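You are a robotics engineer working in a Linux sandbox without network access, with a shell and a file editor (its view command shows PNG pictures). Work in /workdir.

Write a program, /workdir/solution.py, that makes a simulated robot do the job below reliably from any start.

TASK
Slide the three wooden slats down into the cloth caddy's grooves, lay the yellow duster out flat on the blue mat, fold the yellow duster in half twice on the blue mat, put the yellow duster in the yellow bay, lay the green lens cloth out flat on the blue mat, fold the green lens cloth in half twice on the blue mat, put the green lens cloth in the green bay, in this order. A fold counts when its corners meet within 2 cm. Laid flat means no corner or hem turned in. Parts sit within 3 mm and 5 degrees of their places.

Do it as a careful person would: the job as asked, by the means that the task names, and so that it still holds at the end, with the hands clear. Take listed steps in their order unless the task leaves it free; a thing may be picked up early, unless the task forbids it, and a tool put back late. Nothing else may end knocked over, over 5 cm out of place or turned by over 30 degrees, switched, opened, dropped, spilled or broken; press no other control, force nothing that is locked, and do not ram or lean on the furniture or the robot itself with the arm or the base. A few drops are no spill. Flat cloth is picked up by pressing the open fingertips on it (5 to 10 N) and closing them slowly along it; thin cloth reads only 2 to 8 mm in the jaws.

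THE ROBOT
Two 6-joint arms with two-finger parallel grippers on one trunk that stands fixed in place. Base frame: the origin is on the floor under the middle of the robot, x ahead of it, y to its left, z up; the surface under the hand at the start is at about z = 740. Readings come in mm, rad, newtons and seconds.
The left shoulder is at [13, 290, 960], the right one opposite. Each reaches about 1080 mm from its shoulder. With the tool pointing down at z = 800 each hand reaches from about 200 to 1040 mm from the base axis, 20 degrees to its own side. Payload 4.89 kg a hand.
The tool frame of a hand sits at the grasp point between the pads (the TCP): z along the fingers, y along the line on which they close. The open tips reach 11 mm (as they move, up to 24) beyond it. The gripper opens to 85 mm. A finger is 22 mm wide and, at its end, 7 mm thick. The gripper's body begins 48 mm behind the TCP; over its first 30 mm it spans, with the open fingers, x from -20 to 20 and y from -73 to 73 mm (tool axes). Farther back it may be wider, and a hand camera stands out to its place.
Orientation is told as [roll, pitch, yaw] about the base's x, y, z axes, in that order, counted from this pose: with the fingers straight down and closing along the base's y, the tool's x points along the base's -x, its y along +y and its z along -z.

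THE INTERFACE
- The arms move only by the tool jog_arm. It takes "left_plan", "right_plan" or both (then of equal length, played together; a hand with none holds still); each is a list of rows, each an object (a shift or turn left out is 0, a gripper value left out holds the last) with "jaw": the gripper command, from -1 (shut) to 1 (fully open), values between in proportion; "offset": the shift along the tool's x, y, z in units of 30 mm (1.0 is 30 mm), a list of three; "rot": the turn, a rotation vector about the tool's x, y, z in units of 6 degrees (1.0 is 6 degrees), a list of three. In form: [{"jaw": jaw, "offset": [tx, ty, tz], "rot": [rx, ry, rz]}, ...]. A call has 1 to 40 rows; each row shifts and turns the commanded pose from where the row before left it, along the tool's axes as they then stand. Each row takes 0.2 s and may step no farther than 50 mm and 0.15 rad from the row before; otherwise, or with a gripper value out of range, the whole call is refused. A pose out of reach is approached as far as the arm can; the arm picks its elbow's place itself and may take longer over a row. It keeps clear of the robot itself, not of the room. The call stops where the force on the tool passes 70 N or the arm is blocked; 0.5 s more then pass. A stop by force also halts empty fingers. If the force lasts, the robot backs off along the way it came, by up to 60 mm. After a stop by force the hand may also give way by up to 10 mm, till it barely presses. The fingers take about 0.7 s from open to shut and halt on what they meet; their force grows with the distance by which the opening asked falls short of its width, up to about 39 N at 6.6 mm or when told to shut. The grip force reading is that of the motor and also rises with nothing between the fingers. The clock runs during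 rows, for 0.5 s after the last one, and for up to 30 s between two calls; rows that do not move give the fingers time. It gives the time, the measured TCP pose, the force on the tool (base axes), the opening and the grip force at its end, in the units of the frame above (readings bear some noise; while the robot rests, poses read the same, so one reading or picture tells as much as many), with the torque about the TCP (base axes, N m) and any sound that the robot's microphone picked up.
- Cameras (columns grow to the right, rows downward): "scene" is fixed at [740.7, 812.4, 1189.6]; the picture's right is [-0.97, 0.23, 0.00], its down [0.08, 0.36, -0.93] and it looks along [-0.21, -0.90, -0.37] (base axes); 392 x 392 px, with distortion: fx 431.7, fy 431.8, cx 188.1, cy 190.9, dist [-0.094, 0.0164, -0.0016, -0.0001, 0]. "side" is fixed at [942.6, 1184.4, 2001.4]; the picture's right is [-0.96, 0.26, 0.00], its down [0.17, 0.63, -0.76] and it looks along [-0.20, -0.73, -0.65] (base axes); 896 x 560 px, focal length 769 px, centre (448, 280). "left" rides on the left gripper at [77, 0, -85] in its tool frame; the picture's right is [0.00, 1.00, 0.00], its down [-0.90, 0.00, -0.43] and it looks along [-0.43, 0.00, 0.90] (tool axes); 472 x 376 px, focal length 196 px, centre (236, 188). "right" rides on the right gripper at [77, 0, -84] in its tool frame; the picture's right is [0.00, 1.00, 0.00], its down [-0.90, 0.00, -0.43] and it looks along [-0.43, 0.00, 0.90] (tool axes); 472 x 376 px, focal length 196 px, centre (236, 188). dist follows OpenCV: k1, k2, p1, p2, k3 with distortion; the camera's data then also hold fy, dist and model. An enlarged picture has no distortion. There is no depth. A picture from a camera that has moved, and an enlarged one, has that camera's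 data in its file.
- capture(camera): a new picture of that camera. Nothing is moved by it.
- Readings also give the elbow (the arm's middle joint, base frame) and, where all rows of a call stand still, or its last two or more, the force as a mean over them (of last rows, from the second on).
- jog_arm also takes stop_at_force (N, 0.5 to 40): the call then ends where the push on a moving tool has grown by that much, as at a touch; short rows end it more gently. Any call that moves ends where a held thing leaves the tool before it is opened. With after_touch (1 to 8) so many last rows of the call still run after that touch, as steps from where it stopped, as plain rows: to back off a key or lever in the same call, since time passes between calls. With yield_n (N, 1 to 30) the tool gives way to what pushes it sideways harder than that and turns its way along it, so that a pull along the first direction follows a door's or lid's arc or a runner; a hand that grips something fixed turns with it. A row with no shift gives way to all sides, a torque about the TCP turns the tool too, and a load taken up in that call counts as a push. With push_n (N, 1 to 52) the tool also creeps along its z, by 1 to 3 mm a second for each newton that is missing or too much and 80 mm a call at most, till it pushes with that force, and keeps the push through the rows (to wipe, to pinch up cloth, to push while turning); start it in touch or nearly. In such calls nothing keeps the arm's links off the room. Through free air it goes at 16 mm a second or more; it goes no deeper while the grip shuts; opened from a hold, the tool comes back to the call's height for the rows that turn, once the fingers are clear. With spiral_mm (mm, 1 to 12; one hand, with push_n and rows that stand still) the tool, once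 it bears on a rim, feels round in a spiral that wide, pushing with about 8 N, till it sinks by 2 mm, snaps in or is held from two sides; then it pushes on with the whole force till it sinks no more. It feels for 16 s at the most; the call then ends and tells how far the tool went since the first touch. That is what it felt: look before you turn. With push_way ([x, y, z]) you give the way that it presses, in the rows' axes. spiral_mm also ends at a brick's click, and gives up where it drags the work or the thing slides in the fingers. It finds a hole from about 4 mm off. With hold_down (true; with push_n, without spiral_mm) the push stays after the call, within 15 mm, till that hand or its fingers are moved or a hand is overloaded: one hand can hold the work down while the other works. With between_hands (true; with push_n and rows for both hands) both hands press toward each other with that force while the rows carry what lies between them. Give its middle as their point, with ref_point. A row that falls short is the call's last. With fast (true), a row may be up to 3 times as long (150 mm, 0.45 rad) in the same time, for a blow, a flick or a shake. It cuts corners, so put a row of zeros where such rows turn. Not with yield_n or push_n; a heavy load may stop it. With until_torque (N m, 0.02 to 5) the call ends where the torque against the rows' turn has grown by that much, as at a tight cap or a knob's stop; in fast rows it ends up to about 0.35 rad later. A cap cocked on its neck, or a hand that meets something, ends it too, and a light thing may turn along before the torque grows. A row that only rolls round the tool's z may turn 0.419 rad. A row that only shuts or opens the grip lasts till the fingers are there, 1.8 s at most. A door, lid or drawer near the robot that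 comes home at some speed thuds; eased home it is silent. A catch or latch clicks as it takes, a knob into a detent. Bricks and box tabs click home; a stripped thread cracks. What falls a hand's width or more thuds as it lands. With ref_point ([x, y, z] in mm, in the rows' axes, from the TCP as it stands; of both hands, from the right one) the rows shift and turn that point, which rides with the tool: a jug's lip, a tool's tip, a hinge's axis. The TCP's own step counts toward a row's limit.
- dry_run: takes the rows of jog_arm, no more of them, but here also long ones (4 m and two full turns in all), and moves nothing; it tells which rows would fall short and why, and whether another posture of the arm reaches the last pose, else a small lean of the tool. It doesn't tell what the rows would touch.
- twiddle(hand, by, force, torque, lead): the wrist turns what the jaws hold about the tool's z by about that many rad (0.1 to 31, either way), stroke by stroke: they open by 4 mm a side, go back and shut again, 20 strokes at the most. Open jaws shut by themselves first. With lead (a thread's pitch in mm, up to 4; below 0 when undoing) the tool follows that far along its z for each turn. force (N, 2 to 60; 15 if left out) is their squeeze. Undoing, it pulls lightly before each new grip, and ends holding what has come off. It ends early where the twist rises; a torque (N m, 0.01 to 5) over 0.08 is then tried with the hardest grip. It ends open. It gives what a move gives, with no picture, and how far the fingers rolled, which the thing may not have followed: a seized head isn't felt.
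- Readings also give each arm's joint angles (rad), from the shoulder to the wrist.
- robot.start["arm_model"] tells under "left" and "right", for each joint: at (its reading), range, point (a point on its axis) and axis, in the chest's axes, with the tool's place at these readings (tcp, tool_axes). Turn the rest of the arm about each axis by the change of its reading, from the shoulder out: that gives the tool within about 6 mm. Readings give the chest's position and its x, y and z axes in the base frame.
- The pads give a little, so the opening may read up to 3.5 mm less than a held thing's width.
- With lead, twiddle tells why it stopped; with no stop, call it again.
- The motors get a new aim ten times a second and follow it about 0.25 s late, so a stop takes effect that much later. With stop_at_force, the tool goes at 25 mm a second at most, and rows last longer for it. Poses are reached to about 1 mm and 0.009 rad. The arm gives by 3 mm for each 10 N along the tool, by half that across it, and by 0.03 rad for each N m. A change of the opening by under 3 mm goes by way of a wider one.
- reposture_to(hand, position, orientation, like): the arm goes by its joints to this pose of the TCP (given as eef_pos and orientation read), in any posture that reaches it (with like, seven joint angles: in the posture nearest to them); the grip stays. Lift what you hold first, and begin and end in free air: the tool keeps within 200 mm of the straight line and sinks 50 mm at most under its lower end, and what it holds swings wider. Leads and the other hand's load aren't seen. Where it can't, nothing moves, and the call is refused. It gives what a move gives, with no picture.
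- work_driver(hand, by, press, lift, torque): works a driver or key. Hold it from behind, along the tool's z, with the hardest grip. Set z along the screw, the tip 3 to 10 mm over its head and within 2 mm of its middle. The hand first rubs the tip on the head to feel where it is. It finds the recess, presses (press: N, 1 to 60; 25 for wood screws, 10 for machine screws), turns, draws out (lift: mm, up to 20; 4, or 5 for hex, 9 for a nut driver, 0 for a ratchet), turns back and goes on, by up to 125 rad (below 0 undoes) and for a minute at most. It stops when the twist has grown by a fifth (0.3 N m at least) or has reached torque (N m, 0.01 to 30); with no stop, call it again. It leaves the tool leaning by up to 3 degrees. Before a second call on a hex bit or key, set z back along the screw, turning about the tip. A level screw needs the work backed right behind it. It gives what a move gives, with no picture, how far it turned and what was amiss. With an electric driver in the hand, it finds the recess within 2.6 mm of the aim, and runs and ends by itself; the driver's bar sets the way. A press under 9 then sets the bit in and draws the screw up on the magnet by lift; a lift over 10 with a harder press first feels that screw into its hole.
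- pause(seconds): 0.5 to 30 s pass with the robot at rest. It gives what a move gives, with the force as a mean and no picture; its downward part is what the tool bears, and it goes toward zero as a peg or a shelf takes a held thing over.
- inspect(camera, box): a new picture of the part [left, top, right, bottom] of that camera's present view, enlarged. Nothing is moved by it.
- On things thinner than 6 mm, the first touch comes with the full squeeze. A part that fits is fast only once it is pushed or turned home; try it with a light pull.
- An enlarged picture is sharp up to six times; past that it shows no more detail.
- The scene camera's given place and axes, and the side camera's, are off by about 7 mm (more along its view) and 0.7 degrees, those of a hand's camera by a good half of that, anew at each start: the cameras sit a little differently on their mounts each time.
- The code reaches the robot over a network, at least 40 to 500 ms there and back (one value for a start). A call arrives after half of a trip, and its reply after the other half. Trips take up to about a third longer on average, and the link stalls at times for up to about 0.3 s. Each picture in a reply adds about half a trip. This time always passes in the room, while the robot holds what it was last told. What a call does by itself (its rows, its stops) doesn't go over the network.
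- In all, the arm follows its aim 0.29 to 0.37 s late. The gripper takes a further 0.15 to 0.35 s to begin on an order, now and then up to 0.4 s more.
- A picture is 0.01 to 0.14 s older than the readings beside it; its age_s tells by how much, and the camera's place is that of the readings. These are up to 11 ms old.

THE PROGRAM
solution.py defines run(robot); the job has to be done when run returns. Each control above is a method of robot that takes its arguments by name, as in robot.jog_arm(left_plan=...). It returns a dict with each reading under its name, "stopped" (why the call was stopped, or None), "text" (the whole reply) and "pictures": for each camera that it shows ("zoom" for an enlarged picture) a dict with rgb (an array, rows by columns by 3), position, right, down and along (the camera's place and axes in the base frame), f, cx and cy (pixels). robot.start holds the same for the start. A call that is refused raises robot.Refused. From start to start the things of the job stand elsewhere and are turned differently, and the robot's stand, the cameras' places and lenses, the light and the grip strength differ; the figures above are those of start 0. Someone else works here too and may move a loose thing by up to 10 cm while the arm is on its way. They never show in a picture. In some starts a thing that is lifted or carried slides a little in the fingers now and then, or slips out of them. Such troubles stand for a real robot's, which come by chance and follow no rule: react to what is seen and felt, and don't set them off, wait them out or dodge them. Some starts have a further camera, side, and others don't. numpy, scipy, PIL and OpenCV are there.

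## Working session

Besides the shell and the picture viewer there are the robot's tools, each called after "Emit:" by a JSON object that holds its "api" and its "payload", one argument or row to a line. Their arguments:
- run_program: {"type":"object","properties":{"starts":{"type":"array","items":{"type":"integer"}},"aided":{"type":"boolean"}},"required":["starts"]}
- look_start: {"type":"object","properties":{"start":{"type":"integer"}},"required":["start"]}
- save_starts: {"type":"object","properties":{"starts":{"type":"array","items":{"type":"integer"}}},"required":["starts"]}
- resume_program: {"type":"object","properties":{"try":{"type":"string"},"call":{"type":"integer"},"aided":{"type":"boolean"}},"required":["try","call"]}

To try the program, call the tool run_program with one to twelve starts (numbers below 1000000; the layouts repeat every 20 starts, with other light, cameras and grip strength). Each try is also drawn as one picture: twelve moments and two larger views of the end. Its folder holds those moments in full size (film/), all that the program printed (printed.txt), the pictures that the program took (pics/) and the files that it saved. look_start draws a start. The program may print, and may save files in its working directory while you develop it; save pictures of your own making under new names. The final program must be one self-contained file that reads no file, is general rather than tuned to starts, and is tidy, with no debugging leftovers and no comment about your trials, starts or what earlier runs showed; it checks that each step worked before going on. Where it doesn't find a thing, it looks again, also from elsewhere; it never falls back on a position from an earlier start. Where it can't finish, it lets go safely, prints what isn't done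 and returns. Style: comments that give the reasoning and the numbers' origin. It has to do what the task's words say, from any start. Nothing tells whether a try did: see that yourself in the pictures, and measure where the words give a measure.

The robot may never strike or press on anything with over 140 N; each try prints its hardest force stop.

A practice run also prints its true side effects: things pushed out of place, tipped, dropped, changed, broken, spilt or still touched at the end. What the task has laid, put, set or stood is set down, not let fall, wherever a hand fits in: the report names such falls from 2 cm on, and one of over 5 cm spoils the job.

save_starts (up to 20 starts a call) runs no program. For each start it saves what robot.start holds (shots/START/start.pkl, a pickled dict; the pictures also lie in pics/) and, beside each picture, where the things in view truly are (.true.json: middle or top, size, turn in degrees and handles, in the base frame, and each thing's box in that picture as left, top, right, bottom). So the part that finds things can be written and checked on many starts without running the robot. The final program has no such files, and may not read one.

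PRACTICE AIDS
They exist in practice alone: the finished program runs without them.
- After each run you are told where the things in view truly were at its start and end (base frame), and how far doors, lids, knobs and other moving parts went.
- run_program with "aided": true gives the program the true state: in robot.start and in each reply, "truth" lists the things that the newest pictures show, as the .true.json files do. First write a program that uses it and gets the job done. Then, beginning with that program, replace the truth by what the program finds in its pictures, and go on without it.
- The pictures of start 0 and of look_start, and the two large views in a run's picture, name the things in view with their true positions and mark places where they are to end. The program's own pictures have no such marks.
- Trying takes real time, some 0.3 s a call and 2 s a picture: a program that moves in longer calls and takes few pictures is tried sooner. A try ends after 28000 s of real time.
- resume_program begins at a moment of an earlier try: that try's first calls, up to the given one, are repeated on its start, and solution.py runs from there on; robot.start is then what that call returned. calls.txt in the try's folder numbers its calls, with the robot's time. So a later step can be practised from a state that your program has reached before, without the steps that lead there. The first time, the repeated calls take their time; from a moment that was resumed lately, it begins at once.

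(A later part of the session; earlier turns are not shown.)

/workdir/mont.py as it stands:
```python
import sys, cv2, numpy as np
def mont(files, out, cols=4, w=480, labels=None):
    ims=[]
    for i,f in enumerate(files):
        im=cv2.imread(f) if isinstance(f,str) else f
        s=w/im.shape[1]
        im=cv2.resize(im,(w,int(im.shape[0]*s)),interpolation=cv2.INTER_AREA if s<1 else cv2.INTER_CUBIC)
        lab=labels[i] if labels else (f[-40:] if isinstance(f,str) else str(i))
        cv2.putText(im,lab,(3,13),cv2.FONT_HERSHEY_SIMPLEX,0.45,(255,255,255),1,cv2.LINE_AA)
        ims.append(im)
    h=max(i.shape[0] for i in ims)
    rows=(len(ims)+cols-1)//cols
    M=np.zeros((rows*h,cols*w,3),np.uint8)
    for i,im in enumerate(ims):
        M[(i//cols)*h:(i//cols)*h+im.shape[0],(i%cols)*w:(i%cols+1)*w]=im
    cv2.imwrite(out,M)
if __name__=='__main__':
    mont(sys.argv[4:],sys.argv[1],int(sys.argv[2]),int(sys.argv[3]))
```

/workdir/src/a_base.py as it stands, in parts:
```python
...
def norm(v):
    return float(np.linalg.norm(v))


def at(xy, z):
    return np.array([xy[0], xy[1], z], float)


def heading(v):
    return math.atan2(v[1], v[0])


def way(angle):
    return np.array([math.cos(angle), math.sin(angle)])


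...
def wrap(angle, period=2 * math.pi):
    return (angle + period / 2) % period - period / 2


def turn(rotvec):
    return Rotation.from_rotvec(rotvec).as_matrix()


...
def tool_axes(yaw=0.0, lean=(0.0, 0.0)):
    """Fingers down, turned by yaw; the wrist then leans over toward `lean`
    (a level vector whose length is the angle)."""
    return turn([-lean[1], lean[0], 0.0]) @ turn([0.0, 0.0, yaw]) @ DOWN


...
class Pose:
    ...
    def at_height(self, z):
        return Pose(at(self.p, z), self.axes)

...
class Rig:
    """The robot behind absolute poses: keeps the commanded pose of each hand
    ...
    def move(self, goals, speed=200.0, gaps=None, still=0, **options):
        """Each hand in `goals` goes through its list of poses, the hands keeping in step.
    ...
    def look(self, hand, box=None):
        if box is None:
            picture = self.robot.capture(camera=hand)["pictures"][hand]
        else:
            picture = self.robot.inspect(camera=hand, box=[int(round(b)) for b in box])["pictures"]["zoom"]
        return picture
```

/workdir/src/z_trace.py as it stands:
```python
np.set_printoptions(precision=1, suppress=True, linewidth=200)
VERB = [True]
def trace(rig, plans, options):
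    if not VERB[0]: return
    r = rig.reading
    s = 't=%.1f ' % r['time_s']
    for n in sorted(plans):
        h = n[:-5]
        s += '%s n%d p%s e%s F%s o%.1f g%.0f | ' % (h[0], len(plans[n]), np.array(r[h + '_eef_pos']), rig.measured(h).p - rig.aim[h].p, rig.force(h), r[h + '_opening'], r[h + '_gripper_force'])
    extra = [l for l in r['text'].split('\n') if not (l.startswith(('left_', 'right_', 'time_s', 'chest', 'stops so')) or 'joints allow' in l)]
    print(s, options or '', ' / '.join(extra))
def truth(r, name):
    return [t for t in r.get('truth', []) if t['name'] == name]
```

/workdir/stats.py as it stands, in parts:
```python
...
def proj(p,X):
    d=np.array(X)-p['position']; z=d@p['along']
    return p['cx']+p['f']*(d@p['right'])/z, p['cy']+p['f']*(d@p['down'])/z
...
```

View /workdir/v/a.png

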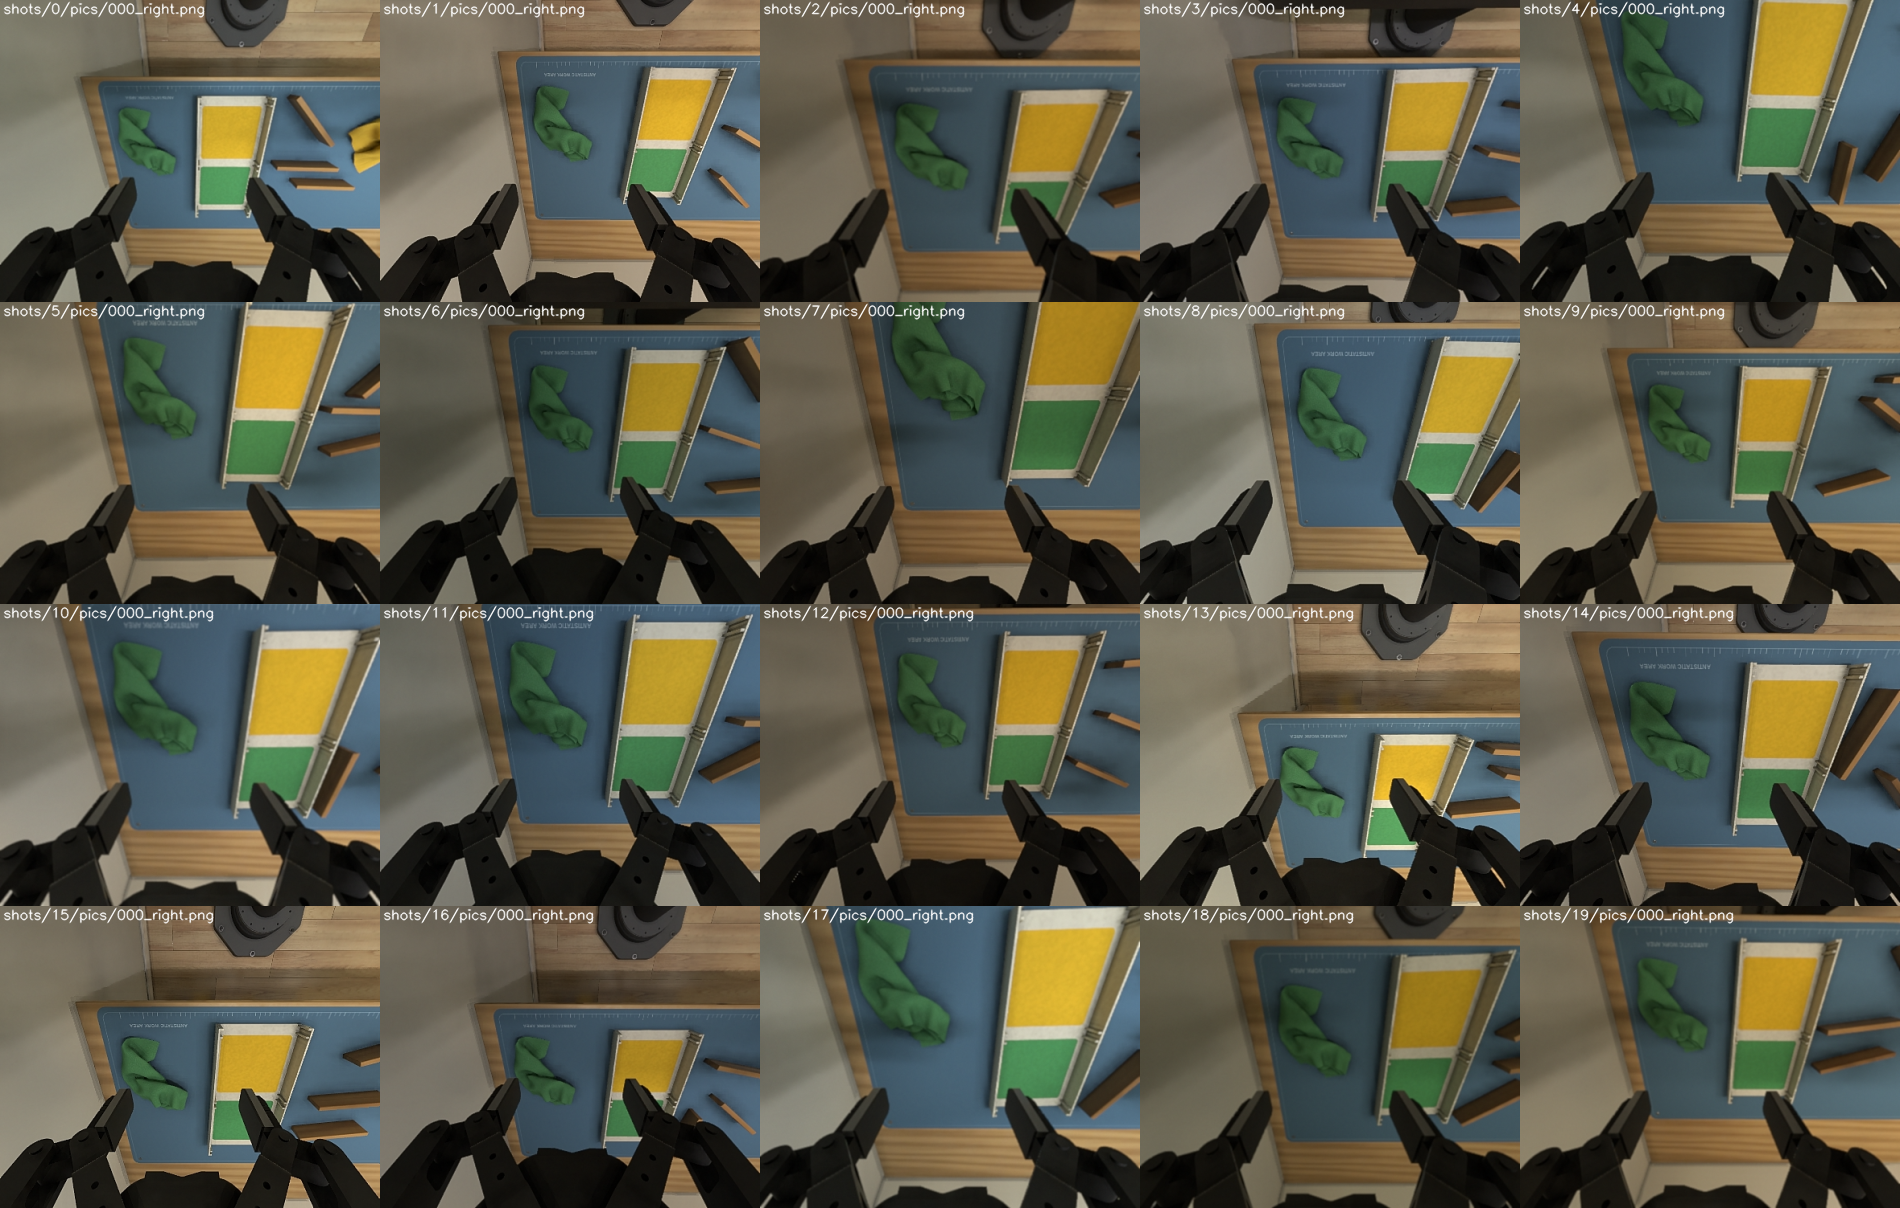

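```bash
cd /workdir; cat > src/exp2.py <<'E'
import time, os
def run(robot):
    rig=Rig(robot); VERB[0]=False
    print(time.time(), os.getcwd(), os.path.exists('/workdir/mont.py'), os.cpu_count())
    T=robot.capture(camera='side')
    c=np.array(truth(T,'cloth caddy')[0]['centre'][:2])
    rig.move({'right':Pose([430,-220,1120],tool_axes()),'left':Pose([430,220,1120],tool_axes())},speed=240)
    rig.look('right'); rig.look('left')
    rig.move({'right':Pose([680,-220,1120],tool_axes()),'left':Pose([680,220,1120],tool_axes())},speed=240)
    rig.look('right'); rig.look('left')
    rig.move({'right':Pose([450,-330,1120],tool_axes()),'left':Pose(at(c+[0,-20],920),tool_axes(-math.pi/2))},speed=240) if False else None
    rig.move({'right':Pose([450,-350,1120],tool_axes())},speed=240)
    rig.move({'left':Pose([500,60,1100],tool_axes())},speed=240)
    rig.look('left')
    rig.move({'left':Pose([500,400,1100],tool_axes())},speed=240)
    for d,z,yaw in (((0,-50),900,-90),((60,0),1060,0),((0,50),900,90),((-80,50),830,90)):
        print(rig.move({'right':Pose(at(c+d,z),tool_axes(math.radians(yaw)))},speed=240))
        rig.look('right'); rig.look('right',[108,0,364,204])
    for s in truth(T,'caddy slat'):
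        yaw=wrap(math.radians(s['yaw']),math.pi); d=way(yaw)
        rig.move({'right':rig.aim['right'].at_height(920)})
        print(rig.move({'right':Pose(at(np.array(s['centre'][:2])+55*d,920),tool_axes(yaw))},speed=240))
        rig.look('right',[108,0,364,204])
    print(time.time())
E
cat src/a_base.py src/z_trace.py src/exp2.py > solution.py
```

```text
(no output)
```

Emit:
{"api": "run_program", "payload": {
  "starts": [0,1,2,4,10,14,17,19],
  "aided": true
}}

```text
start 0: the program ran to its end; ended at 40 s after 32 calls; force stops 0; side effects: none; picture: runs/006_start0/film.png
truly, at the start (base frame, mm): cloth caddy middle [635.0, -200.0, 760.0], turned -90.0 degrees; caddy slat middle [497.0, 8.0, 763.0], turned -134.0 degrees; caddy slat middle [701.0, 105.0, 763.0], turned 88.0 degrees; caddy slat middle [633.0, 29.0, 763.0], turned 88.0 degrees; yellow duster middle [554.0, 263.0, 754.0]; blue mat top [670.0, 100.0, 740.0], turned 90.0 degrees; yellow bay top [541.0, -200.0, 744.0], turned 0.0 degrees; green lens cloth middle [592.0, -436.0, 756.0]; green bay top [729.0, -200.0, 744.0], turned 0.0 degrees
truly, at the end (base frame, mm): cloth caddy middle [635.0, -200.0, 760.0], turned -90.0 degrees; caddy slat middle [497.0, 8.0, 763.0], turned -134.0 degrees; caddy slat middle [701.0, 105.0, 763.0], turned 88.0 degrees; caddy slat middle [633.0, 29.0, 763.0], turned 88.0 degrees; yellow duster middle [554.0, 263.0, 754.0]; blue mat top [670.0, 100.0, 740.0], turned 90.0 degrees; yellow bay top [541.0, -200.0, 744.0], turned 0.0 degrees; green lens cloth middle [592.0, -436.0, 756.0]; green bay top [729.0, -200.0, 744.0], turned 0.0 degrees
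1797876124.7653904 /workdir/runs/006_start0 True 2
None
None
None
None
None
None
None
1797876191.631199

start 1: the program ran to its end; ended at 41 s after 32 calls; force stops 0; side effects: none; picture: runs/006_start1/film.png
truly, at the start (base frame, mm): cloth caddy middle [675.0, -200.0, 760.0], turned -91.0 degrees; caddy slat middle [531.0, 82.0, 763.0], turned -120.0 degrees; caddy slat middle [659.0, 37.0, 763.0], turned -116.0 degrees; caddy slat middle [820.0, 39.0, 763.0], turned -131.0 degrees; yellow duster middle [605.0, 215.0, 756.0]; blue mat top [720.0, 50.0, 740.0], turned 90.0 degrees; yellow bay top [581.0, -199.0, 744.0], turned -1.0 degrees; green lens cloth middle [642.0, -486.0, 756.0]; green bay top [769.0, -201.0, 744.0], turned -1.0 degrees
truly, at the end (base frame, mm): cloth caddy middle [675.0, -200.0, 760.0], turned -91.0 degrees; caddy slat middle [531.0, 82.0, 763.0], turned -120.0 degrees; caddy slat middle [659.0, 37.0, 763.0], turned -116.0 degrees; caddy slat middle [820.0, 39.0, 763.0], turned -131.0 degrees; yellow duster middle [605.0, 215.0, 756.0]; blue mat top [720.0, 50.0, 740.0], turned 90.0 degrees; yellow bay top [581.0, -199.0, 744.0], turned -1.0 degrees; green lens cloth middle [642.0, -486.0, 756.0]; green bay top [769.0, -201.0, 744.0], turned -1.0 degrees
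1797876171.6586652 /workdir/runs/006_start1 True 2
None
None
None
None
None
None
None
1797876236.504631

start 2: the program ran to its end; ended at 52 s after 32 calls; force stops 0; side effects: none; picture: runs/006_start2/film.png
truly, at the start (base frame, mm): cloth caddy middle [540.0, -180.0, 760.0], turned -89.0 degrees; caddy slat middle [426.0, 74.0, 763.0], turned -88.0 degrees; caddy slat middle [481.0, 123.0, 763.0], turned 89.0 degrees; caddy slat middle [565.0, 75.0, 763.0], turned 111.0 degrees; yellow duster middle [454.0, 266.0, 756.0]; blue mat top [570.0, 100.0, 740.0], turned 90.0 degrees; yellow bay top [446.0, -182.0, 744.0], turned 1.0 degrees; green lens cloth middle [492.0, -437.0, 756.0]; green bay top [634.0, -179.0, 744.0], turned 1.0 degrees
truly, at the end (base frame, mm): cloth caddy middle [540.0, -180.0, 760.0], turned -89.0 degrees; caddy slat middle [426.0, 74.0, 763.0], turned -88.0 degrees; caddy slat middle [481.0, 123.0, 763.0], turned 89.0 degrees; caddy slat middle [565.0, 75.0, 763.0], turned 111.0 degrees; yellow duster middle [454.0, 266.0, 756.0]; blue mat top [570.0, 100.0, 740.0], turned 90.0 degrees; yellow bay top [446.0, -182.0, 744.0], turned 1.0 degrees; green lens cloth middle [492.0, -437.0, 756.0]; green bay top [634.0, -179.0, 744.0], turned 1.0 degrees; red t-shirt middle [656.0, 582.0, 774.0]
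1797876170.913079 /workdir/runs/006_start2 True 2
None
None
None
None
None
None
None
1797876246.9681752

start 4: the program ran to its end; ended at 37 s after 32 calls; force stops 0; side effects: none; picture: runs/006_start4/film.png
truly, at the start (base frame, mm): cloth caddy middle [426.0, -172.0, 760.0], turned -91.0 degrees; caddy slat middle [611.0, 11.0, 763.0], turned 10.0 degrees; caddy slat middle [298.0, 120.0, 763.0], turned 83.0 degrees; caddy slat middle [531.0, 108.0, 763.0], turned 174.0 degrees; yellow duster middle [354.0, 265.0, 755.0]; blue mat top [470.0, 100.0, 740.0], turned 90.0 degrees; yellow bay top [332.0, -170.0, 744.0], turned -1.0 degrees; green lens cloth middle [392.0, -437.0, 756.0]; green bay top [520.0, -173.0, 744.0], turned -1.0 degrees
truly, at the end (base frame, mm): cloth caddy middle [426.0, -172.0, 760.0], turned -91.0 degrees; caddy slat middle [611.0, 11.0, 763.0], turned 10.0 degrees; caddy slat middle [298.0, 120.0, 763.0], turned 83.0 degrees; caddy slat middle [531.0, 108.0, 763.0], turned 174.0 degrees; yellow duster middle [354.0, 265.0, 755.0]; blue mat top [470.0, 100.0, 740.0], turned 90.0 degrees; yellow bay top [332.0, -170.0, 744.0], turned -1.0 degrees; green lens cloth middle [392.0, -437.0, 756.0]; green bay top [520.0, -173.0, 744.0], turned -1.0 degrees; red t-shirt middle [556.0, 581.0, 774.0]
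1797876124.3639083 /workdir/runs/006_start4 True 2
None
None
None
None
None
None
None
1797876189.5530589

start 10: the program ran to its end; ended at 40 s after 32 calls; force stops 0; side effects: none; picture: runs/006_start10/film.png
truly, at the start (base frame, mm): cloth caddy middle [498.0, -216.0, 760.0], turned -89.0 degrees; caddy slat middle [599.0, -83.0, 763.0], turned -1.0 degrees; caddy slat middle [323.0, 125.0, 763.0], turned -115.0 degrees; caddy slat middle [503.0, 83.0, 763.0], turned 148.0 degrees; yellow duster middle [409.0, 218.0, 759.0]; blue mat top [520.0, 50.0, 740.0], turned 90.0 degrees; yellow bay top [404.0, -217.0, 744.0], turned 1.0 degrees; green lens cloth middle [442.0, -487.0, 756.0]; green bay top [592.0, -215.0, 744.0], turned 1.0 degrees
truly, at the end (base frame, mm): cloth caddy middle [498.0, -216.0, 760.0], turned -89.0 degrees; caddy slat middle [599.0, -83.0, 763.0], turned -1.0 degrees; caddy slat middle [323.0, 125.0, 763.0], turned -115.0 degrees; caddy slat middle [503.0, 83.0, 763.0], turned 148.0 degrees; yellow duster middle [409.0, 218.0, 759.0]; blue mat top [520.0, 50.0, 740.0], turned 90.0 degrees; yellow bay top [404.0, -217.0, 744.0], turned 1.0 degrees; green lens cloth middle [442.0, -487.0, 756.0]; green bay top [592.0, -215.0, 744.0], turned 1.0 degrees; red t-shirt middle [606.0, 531.0, 774.0]
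1797876123.3243296 /workdir/runs/006_start10 True 2
None
None
None
None
None
None
None
1797876191.8403723

start 14: the program ran to its end; ended at 53 s after 32 calls; force stops 0; side effects: none; picture: runs/006_start14/film.png
truly, at the start (base frame, mm): cloth caddy middle [535.0, -200.0, 760.0], turned -90.0 degrees; caddy slat middle [462.0, -59.0, 763.0], turned -11.0 degrees; caddy slat middle [495.0, 155.0, 763.0], turned -93.0 degrees; caddy slat middle [610.0, 99.0, 763.0], turned 47.0 degrees; yellow duster middle [453.0, 265.0, 756.0]; blue mat top [570.0, 100.0, 740.0], turned 90.0 degrees; yellow bay top [441.0, -200.0, 744.0], turned 0.0 degrees; green lens cloth middle [492.0, -437.0, 756.0]; green bay top [629.0, -200.0, 744.0], turned 0.0 degrees
truly, at the end (base frame, mm): cloth caddy middle [535.0, -200.0, 760.0], turned -90.0 degrees; caddy slat middle [462.0, -59.0, 763.0], turned -11.0 degrees; caddy slat middle [495.0, 155.0, 763.0], turned -93.0 degrees; caddy slat middle [610.0, 99.0, 763.0], turned 47.0 degrees; yellow duster middle [453.0, 265.0, 756.0]; blue mat top [570.0, 100.0, 740.0], turned 90.0 degrees; yellow bay top [441.0, -200.0, 744.0], turned 0.0 degrees; green lens cloth middle [492.0, -437.0, 756.0]; green bay top [629.0, -200.0, 744.0], turned 0.0 degrees; red t-shirt middle [656.0, 582.0, 774.0]
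1797876123.3120337 /workdir/runs/006_start14 True 2
None
None
None
None
None
None
None
1797876202.139934

start 17: the program ran to its end; ended at 46 s after 32 calls; force stops 0; side effects: none; picture: runs/006_start17/film.png
truly, at the start (base frame, mm): cloth caddy middle [452.0, -163.0, 760.0], turned -89.0 degrees; caddy slat middle [340.0, 86.0, 763.0], turned -90.0 degrees; caddy slat middle [421.0, 128.0, 763.0], turned 117.0 degrees; caddy slat middle [571.0, 24.0, 763.0], turned -26.0 degrees; yellow duster middle [355.0, 267.0, 759.0]; blue mat top [470.0, 100.0, 740.0], turned 90.0 degrees; yellow bay top [358.0, -165.0, 744.0], turned 1.0 degrees; green lens cloth middle [392.0, -437.0, 756.0]; green bay top [546.0, -161.0, 744.0], turned 1.0 degrees
truly, at the end (base frame, mm): cloth caddy middle [452.0, -163.0, 760.0], turned -89.0 degrees; caddy slat middle [340.0, 86.0, 763.0], turned -90.0 degrees; caddy slat middle [421.0, 128.0, 763.0], turned 117.0 degrees; caddy slat middle [571.0, 24.0, 763.0], turned -26.0 degrees; yellow duster middle [355.0, 267.0, 759.0]; blue mat top [470.0, 100.0, 740.0], turned 90.0 degrees; yellow bay top [358.0, -165.0, 744.0], turned 1.0 degrees; green lens cloth middle [392.0, -437.0, 756.0]; green bay top [546.0, -161.0, 744.0], turned 1.0 degrees; red t-shirt middle [556.0, 581.0, 774.0]
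1797876172.2999125 /workdir/runs/006_start17 True 2
None
None
None
None
None
None
None
1797876244.137962

start 19: the program ran to its end; ended at 41 s after 32 calls; force stops 0; side effects: none; picture: runs/006_start19/film.png
truly, at the start (base frame, mm): cloth caddy middle [435.0, -250.0, 760.0], turned -90.0 degrees; caddy slat middle [303.0, 49.0, 763.0], turned 48.0 degrees; caddy slat middle [403.0, -38.0, 763.0], turned -82.0 degrees; caddy slat middle [496.0, -25.0, 763.0], turned -73.0 degrees; yellow duster middle [356.0, 213.0, 755.0]; blue mat top [470.0, 50.0, 740.0], turned 90.0 degrees; yellow bay top [341.0, -250.0, 744.0], turned 0.0 degrees; green lens cloth middle [392.0, -487.0, 756.0]; green bay top [529.0, -250.0, 744.0], turned 0.0 degrees
truly, at the end (base frame, mm): cloth caddy middle [435.0, -250.0, 760.0], turned -90.0 degrees; caddy slat middle [303.0, 49.0, 763.0], turned 48.0 degrees; caddy slat middle [403.0, -38.0, 763.0], turned -82.0 degrees; caddy slat middle [496.0, -25.0, 763.0], turned -73.0 degrees; yellow duster middle [356.0, 213.0, 755.0]; blue mat top [470.0, 50.0, 740.0], turned 90.0 degrees; yellow bay top [341.0, -250.0, 744.0], turned 0.0 degrees; green lens cloth middle [392.0, -487.0, 756.0]; green bay top [529.0, -250.0, 744.0], turned 0.0 degrees; red t-shirt middle [556.0, 531.0, 774.0]
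1797876172.3552253 /workdir/runs/006_start19 True 2
None
None
None
None
None
None
None
1797876239.57119
```

```bash
cd /workdir; ls runs; for r in $(ls -d runs/* | tail -8); do cat $r/printed.txt | tr '\n' ' '; echo; done
```

```text
002_start0
003_start0
004_start0
005_start0
006_start0
006_start1
006_start10
006_start14
006_start17
006_start19
006_start2
006_start4
1797876124.7653904 /workdir/runs/006_start0 True 2 None None None None None None None 1797876191.631199 
1797876171.6586652 /workdir/runs/006_start1 True 2 None None None None None None None 1797876236.504631 
1797876123.3243296 /workdir/runs/006_start10 True 2 None None None None None None None 1797876191.8403723 
1797876123.3120337 /workdir/runs/006_start14 True 2 None None None None None None None 1797876202.139934 
1797876172.2999125 /workdir/runs/006_start17 True 2 None None None None None None None 1797876244.137962 
1797876172.3552253 /workdir/runs/006_start19 True 2 None None None None None None None 1797876239.57119 
1797876170.913079 /workdir/runs/006_start2 True 2 None None None None None None None 1797876246.9681752 
1797876124.3639083 /workdir/runs/006_start4 True 2 None None None None None None None 1797876189.5530589 
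```

```bash
cd /workdir; ls runs/006_start17/pics/*.png | xargs -n1 basename | tr '\n' ' '; python3 mont.py v/a.png 4 440 $(ls runs/006_start17/pics/*.png | grep -v /000_ | grep -v side)
```

```text
000_left.png 000_right.png 000_scene.png 000_side.png 001_side.png 003_right.png 004_left.png 007_right.png 008_left.png 012_left.png 016_right.png 017_zoom.png 019_right.png 020_zoom.png 023_right.png 024_zoom.png 027_right.png 028_zoom.png 032_zoom.png 035_zoom.png 039_zoom.png 
```

View /workdir/v/a.png

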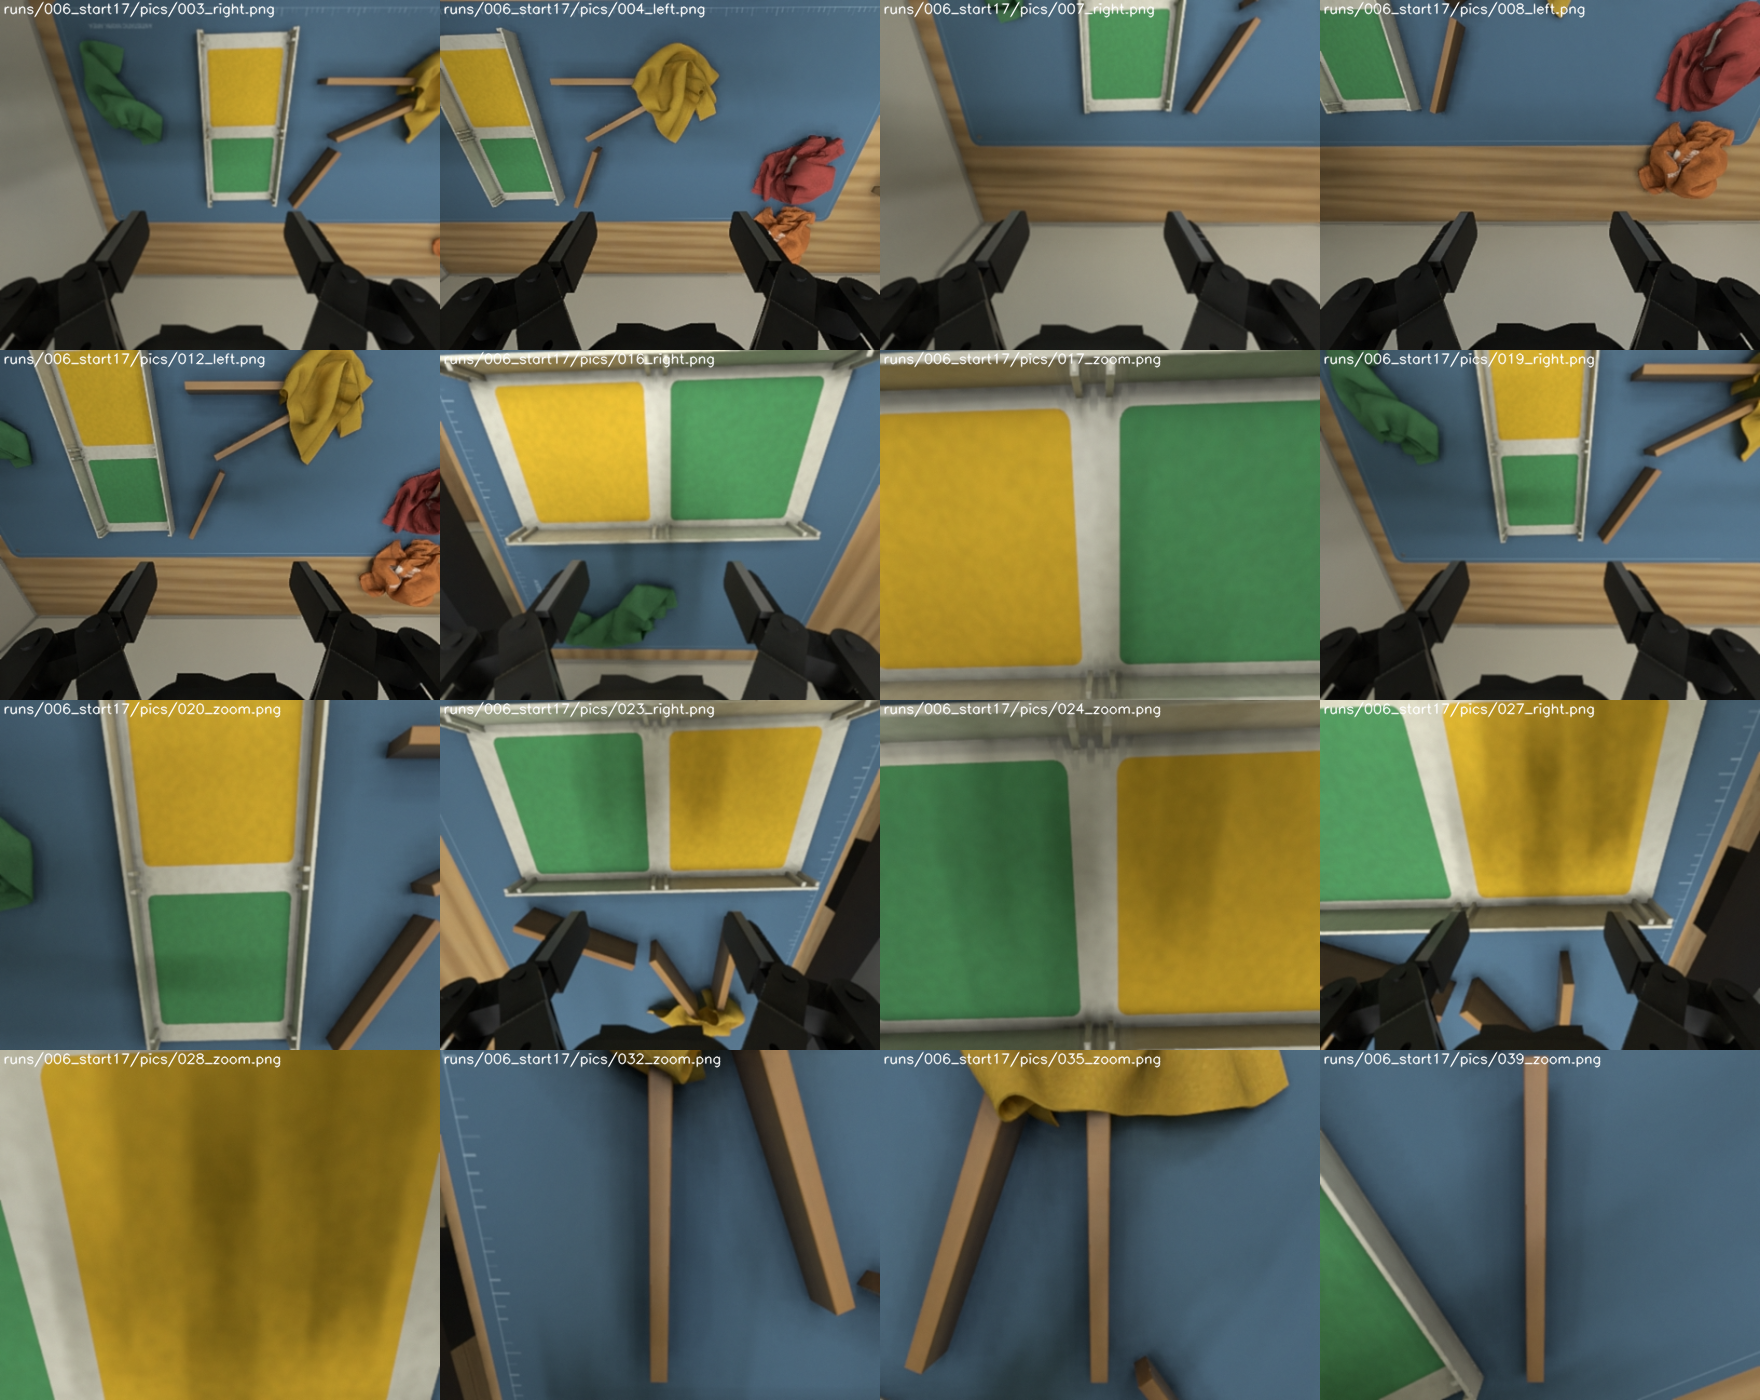

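```bash
cd /workdir; cat > src/b_vision.py <<'E'


# ---------------------------------------------------------------- seeing

FREE_ROWS = 204                     # above this row a hand's picture never shows its fingers
MIDDLE_BOX = (108, 0, 364, FREE_ROWS)   # that band's middle, in the picture's own proportions
UNSEEN, MAT, YELLOW, GREEN, WOOD, WHITE, OTHER = range(7)


def chroma(rgb):
    """log(R/G) and log(B/G): a shadow hardly changes them."""
    rgb = np.asarray(rgb, np.float32) + 3.0
    return np.log(rgb[..., 0] / rgb[..., 1]), np.log(rgb[..., 2] / rgb[..., 1])


def colour_classes(rgb):
    """Limits lie halfway between the clusters of (log R/G, log B/G), which a colour cast
    shifts by about 0.1: mat (-0.3, 0.15), yellow (0.23, -1.0 to -1.6), green (-0.55, -0.5),
    wood (0.35, -0.4), white (0.05, -0.13)."""
    u, v = chroma(rgb)
    label = np.full(u.shape, OTHER, np.uint8)
    label[(np.abs(u - 0.02) < 0.14) & (v < 0.03) & (v > -0.45) & (rgb.max(axis=-1) > 60)] = WHITE
    label[(u < -0.06) & (v - u > 0.12) & (v > -0.2)] = MAT
    label[(u > 0.16) & (u < 0.7) & (v < -0.15) & (v < -0.55 * u)] = WOOD
    label[(u > -0.1) & (v < -0.4) & (v < -0.2 - 2.1 * u)] = YELLOW
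    label[(u < -0.22) & (v < -0.2)] = GREEN
    return label


class View:
    """A hand camera's picture. `mount` is how the camera really sits against its given place:
    a shift (mm) and a turn (rad) in the camera's own axes."""

    def __init__(self, picture, mount, whole):
        self.rgb = np.ascontiguousarray(picture["rgb"][:FREE_ROWS] if whole else picture["rgb"])
        self.f, self.cx, self.cy = picture["f"], picture["cx"], picture["cy"]
        self.given_place = np.array(picture["position"], float)
        axes = np.array([picture["right"], picture["down"], picture["along"]], float).T
        self.given_axes = Rotation.from_matrix(axes).as_matrix()
        self.remount(mount)

    def remount(self, mount):
        self.place = self.given_place + self.given_axes @ mount[:3]
        self.axes = self.given_axes @ turn(mount[3:])

    def project(self, points):
        """Array indices (column, row); a pixel's middle is half a pixel past its index."""
        local = (np.asarray(points, float) - self.place) @ self.axes
        depth = np.maximum(local[..., 2], 1e-3)
        return np.stack([self.cx - 0.5 + self.f * local[..., 0] / depth,
                         self.cy - 0.5 + self.f * local[..., 1] / depth], axis=-1)

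    def rays(self, pixels):
        pixels = np.asarray(pixels, float)
        local = np.stack([(pixels[..., 0] + 0.5 - self.cx) / self.f,
                          (pixels[..., 1] + 0.5 - self.cy) / self.f,
                          np.ones(pixels.shape[:-1])], axis=-1)
        return local @ self.axes.T

    def on_level(self, pixels, z):
        rays = self.rays(pixels)
        return self.place + rays * ((z - self.place[2]) / rays[..., 2])[..., None]

    def sample(self, pixels):
        """Colours at a 2-D array of pixels, and which of them lie in the picture."""
        pixels = np.asarray(pixels, np.float32)
        h, w = self.rgb.shape[:2]
        inside = ((pixels[..., 0] >= 0.5) & (pixels[..., 0] <= w - 1.5)
                  & (pixels[..., 1] >= 0.5) & (pixels[..., 1] <= h - 1.5))
        smooth = cv2.GaussianBlur(self.rgb.astype(np.float32), (0, 0), 0.6)
        return cv2.remap(smooth, pixels[..., 0], pixels[..., 1], cv2.INTER_LINEAR), inside

    def classes_at(self, points):
        rgb, inside = self.sample(self.project(points))
        return np.where(inside, colour_classes(rgb), UNSEEN).astype(np.uint8)

    def crossings(self, points, outward, reach, inner, outer):
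        """Looks along `outward` through each point (3-D) for the one change from colour class
        `inner` to one of `outer`. Returns the points' indices and the changes' pixels."""
        steps = np.linspace(-reach, reach, 41)
        pixels = self.project(points[:, None] + steps[None, :, None] * outward[:, None])
        rgb, inside = self.sample(pixels)
        label = colour_classes(rgb)
        found, where = [], []
        for i in np.flatnonzero(inside.all(axis=1)):
            run = np.flatnonzero(label[i] == inner)
            if len(run) < 4 or run[-1] > 36 or len(run) < 0.8 * (run[-1] - run[0]):
                continue
            # The edge is where the colour is halfway between those 2.5 px to either side.
            span = int(np.clip(round(2.5 / max(norm(pixels[i, 1] - pixels[i, 0]), 1e-6)), 2, 14))
            lo, hi = max(run[-1] - span, run[0]), min(run[-1] + span + 1, 40)
            if label[i, hi] not in outer:
                continue
            change = rgb[i, hi] - rgb[i, lo]
            share = (rgb[i, lo:hi + 1] - rgb[i, lo]) @ change / (change @ change + 1e-6)
            k = int(np.argmax(share >= 0.5))
            if k == 0:
                continue
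            s = (0.5 - share[k - 1]) / (share[k] - share[k - 1])
            found.append(i)
            where.append(pixels[i, lo + k - 1] + s * (pixels[i, lo + k] - pixels[i, lo + k - 1]))
        return np.array(found, int), np.array(where, float).reshape(-1, 2)


class Grid:
    """A level patch of the table as an image: rows run along x, columns along y."""

    def __init__(self, low, high, cell):
        self.low, self.cell = np.array(low, float), float(cell)
        self.shape = tuple(np.ceil((np.array(high) - self.low) / cell).astype(int))

    @classmethod
    def around(cls, middle, half, cell):
        return cls(np.array(middle[:2]) - half, np.array(middle[:2]) + half, cell)

    def points(self, z):
        i, j = np.indices(self.shape)
        return np.stack([self.low[0] + i * self.cell, self.low[1] + j * self.cell,
                         np.full(self.shape, float(z))], axis=-1)

    def xy(self, index):
        return self.low + np.asarray(index, float) * self.cell

    def index(self, xy):
        return (np.asarray(xy, float) - self.low) / self.cell

    def value(self, image, xy):
        i = np.rint(self.index(xy)).astype(int)
        return image[np.clip(i[..., 0], 0, self.shape[0] - 1), np.clip(i[..., 1], 0, self.shape[1] - 1)]

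    def classes(self, views, z):
        """Each cell's colour class at height z, from the view that looks down on it most steeply."""
        points = self.points(z)
        label = np.zeros(self.shape, np.uint8)
        best = np.full(self.shape, np.inf)
        for view in views:
            seen = view.classes_at(points)
            slant = np.hypot(*(points[..., :2] - view.place[:2]).transpose(2, 0, 1)) / (view.place[2] - z)
            better = (seen != UNSEEN) & (slant < best)
            label[better], best[better] = seen[better], slant[better]
        return label

    def blobs(self, mask, least):
        """The mask's connected parts of at least `least` mm^2, largest first."""
        parts, count = ndimage.label(mask)
        areas = ndimage.sum(mask, parts, np.arange(1, count + 1)) * self.cell ** 2
        return [parts == k + 1 for k in np.argsort(-areas) if areas[k] >= least]

    def box(self, mask):
        """The smallest rectangle round a mask: middle, long side, short side, the long side's heading."""
        (x, y), (a, b), degrees = cv2.minAreaRect(self.xy(np.argwhere(mask)).astype(np.float32))
        angle = math.radians(degrees) + (0 if a >= b else math.pi / 2)
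        return np.array([x, y]), max(a, b) + self.cell, min(a, b) + self.cell, wrap(angle, math.pi)


def opened(mask, cells):
    return cv2.morphologyEx(mask.astype(np.uint8), cv2.MORPH_OPEN,
                            cv2.getStructuringElement(cv2.MORPH_ELLIPSE, (cells, cells))) > 0


def closed(mask, cells):
    return cv2.morphologyEx(mask.astype(np.uint8), cv2.MORPH_CLOSE,
                            cv2.getStructuringElement(cv2.MORPH_ELLIPSE, (cells, cells))) > 0


def grown(mask, cells):
    return ndimage.distance_transform_edt(~mask) <= cells
E
cat > dev.py <<'E'
import glob, json, os, pickle, numpy as np, cv2
from mont import mont
def load(*mods):
    g={}
    for m in mods: exec(compile(open(f'/workdir/src/{m}.py').read(),m,'exec'),g)
    return g
def pic(f):
    d=json.load(open(f[:-4]+'.json')); d['rgb']=cv2.imread(f)[...,::-1].copy(); return d
def things(start): return json.load(open(f'/workdir/shots/{start%20}/pics/000_side.true.json'))['things']
PAL=np.array([[0,0,0],[160,90,40],[0,220,255],[60,200,60],[40,90,170],[255,255,255],[200,0,200]],np.uint8)
E
cat > t1.py <<'E'
from dev import *
g=load('a_base','b_vision'); globals().update(g)
ims=[]
H=np.zeros((400,400))
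for s in (17,2,19,10,1,14):
    fs=sorted(f for f in glob.glob(f'runs/006_start{s}/pics/*.png') if 'side' not in f and '/000' not in f)
    for f in fs:
        rgb=cv2.GaussianBlur(pic(f)['rgb'][:204 if 'zoom' not in f else 400].astype(np.float32),(0,0),0.6); u,v=chroma(rgb)
        H+=np.histogram2d(v.ravel(),u.ravel(),400,[[-2.2,.6],[-1.2,1.6]])[0]
    for f in (fs[0],fs[1],fs[-2]):
        rgb=cv2.GaussianBlur(pic(f)['rgb'].astype(np.float32),(0,0),0.6)
        ims.append(PAL[colour_classes(rgb)])
V,U=np.meshgrid(np.linspace(-2.2,.6,400),np.linspace(-1.2,1.6,400),indexing='ij')
L=colour_classes(np.stack([np.exp(U),U*0+1,np.exp(V)],-1)*103-3)
ims.append((PAL[L]*0.3+(np.log1p(H)/np.log1p(H.max())*180)[...,None]).astype(np.uint8))
mont(ims,'v/a.png',5,380)
E
python3 t1.py
```

```text
(no output)
```

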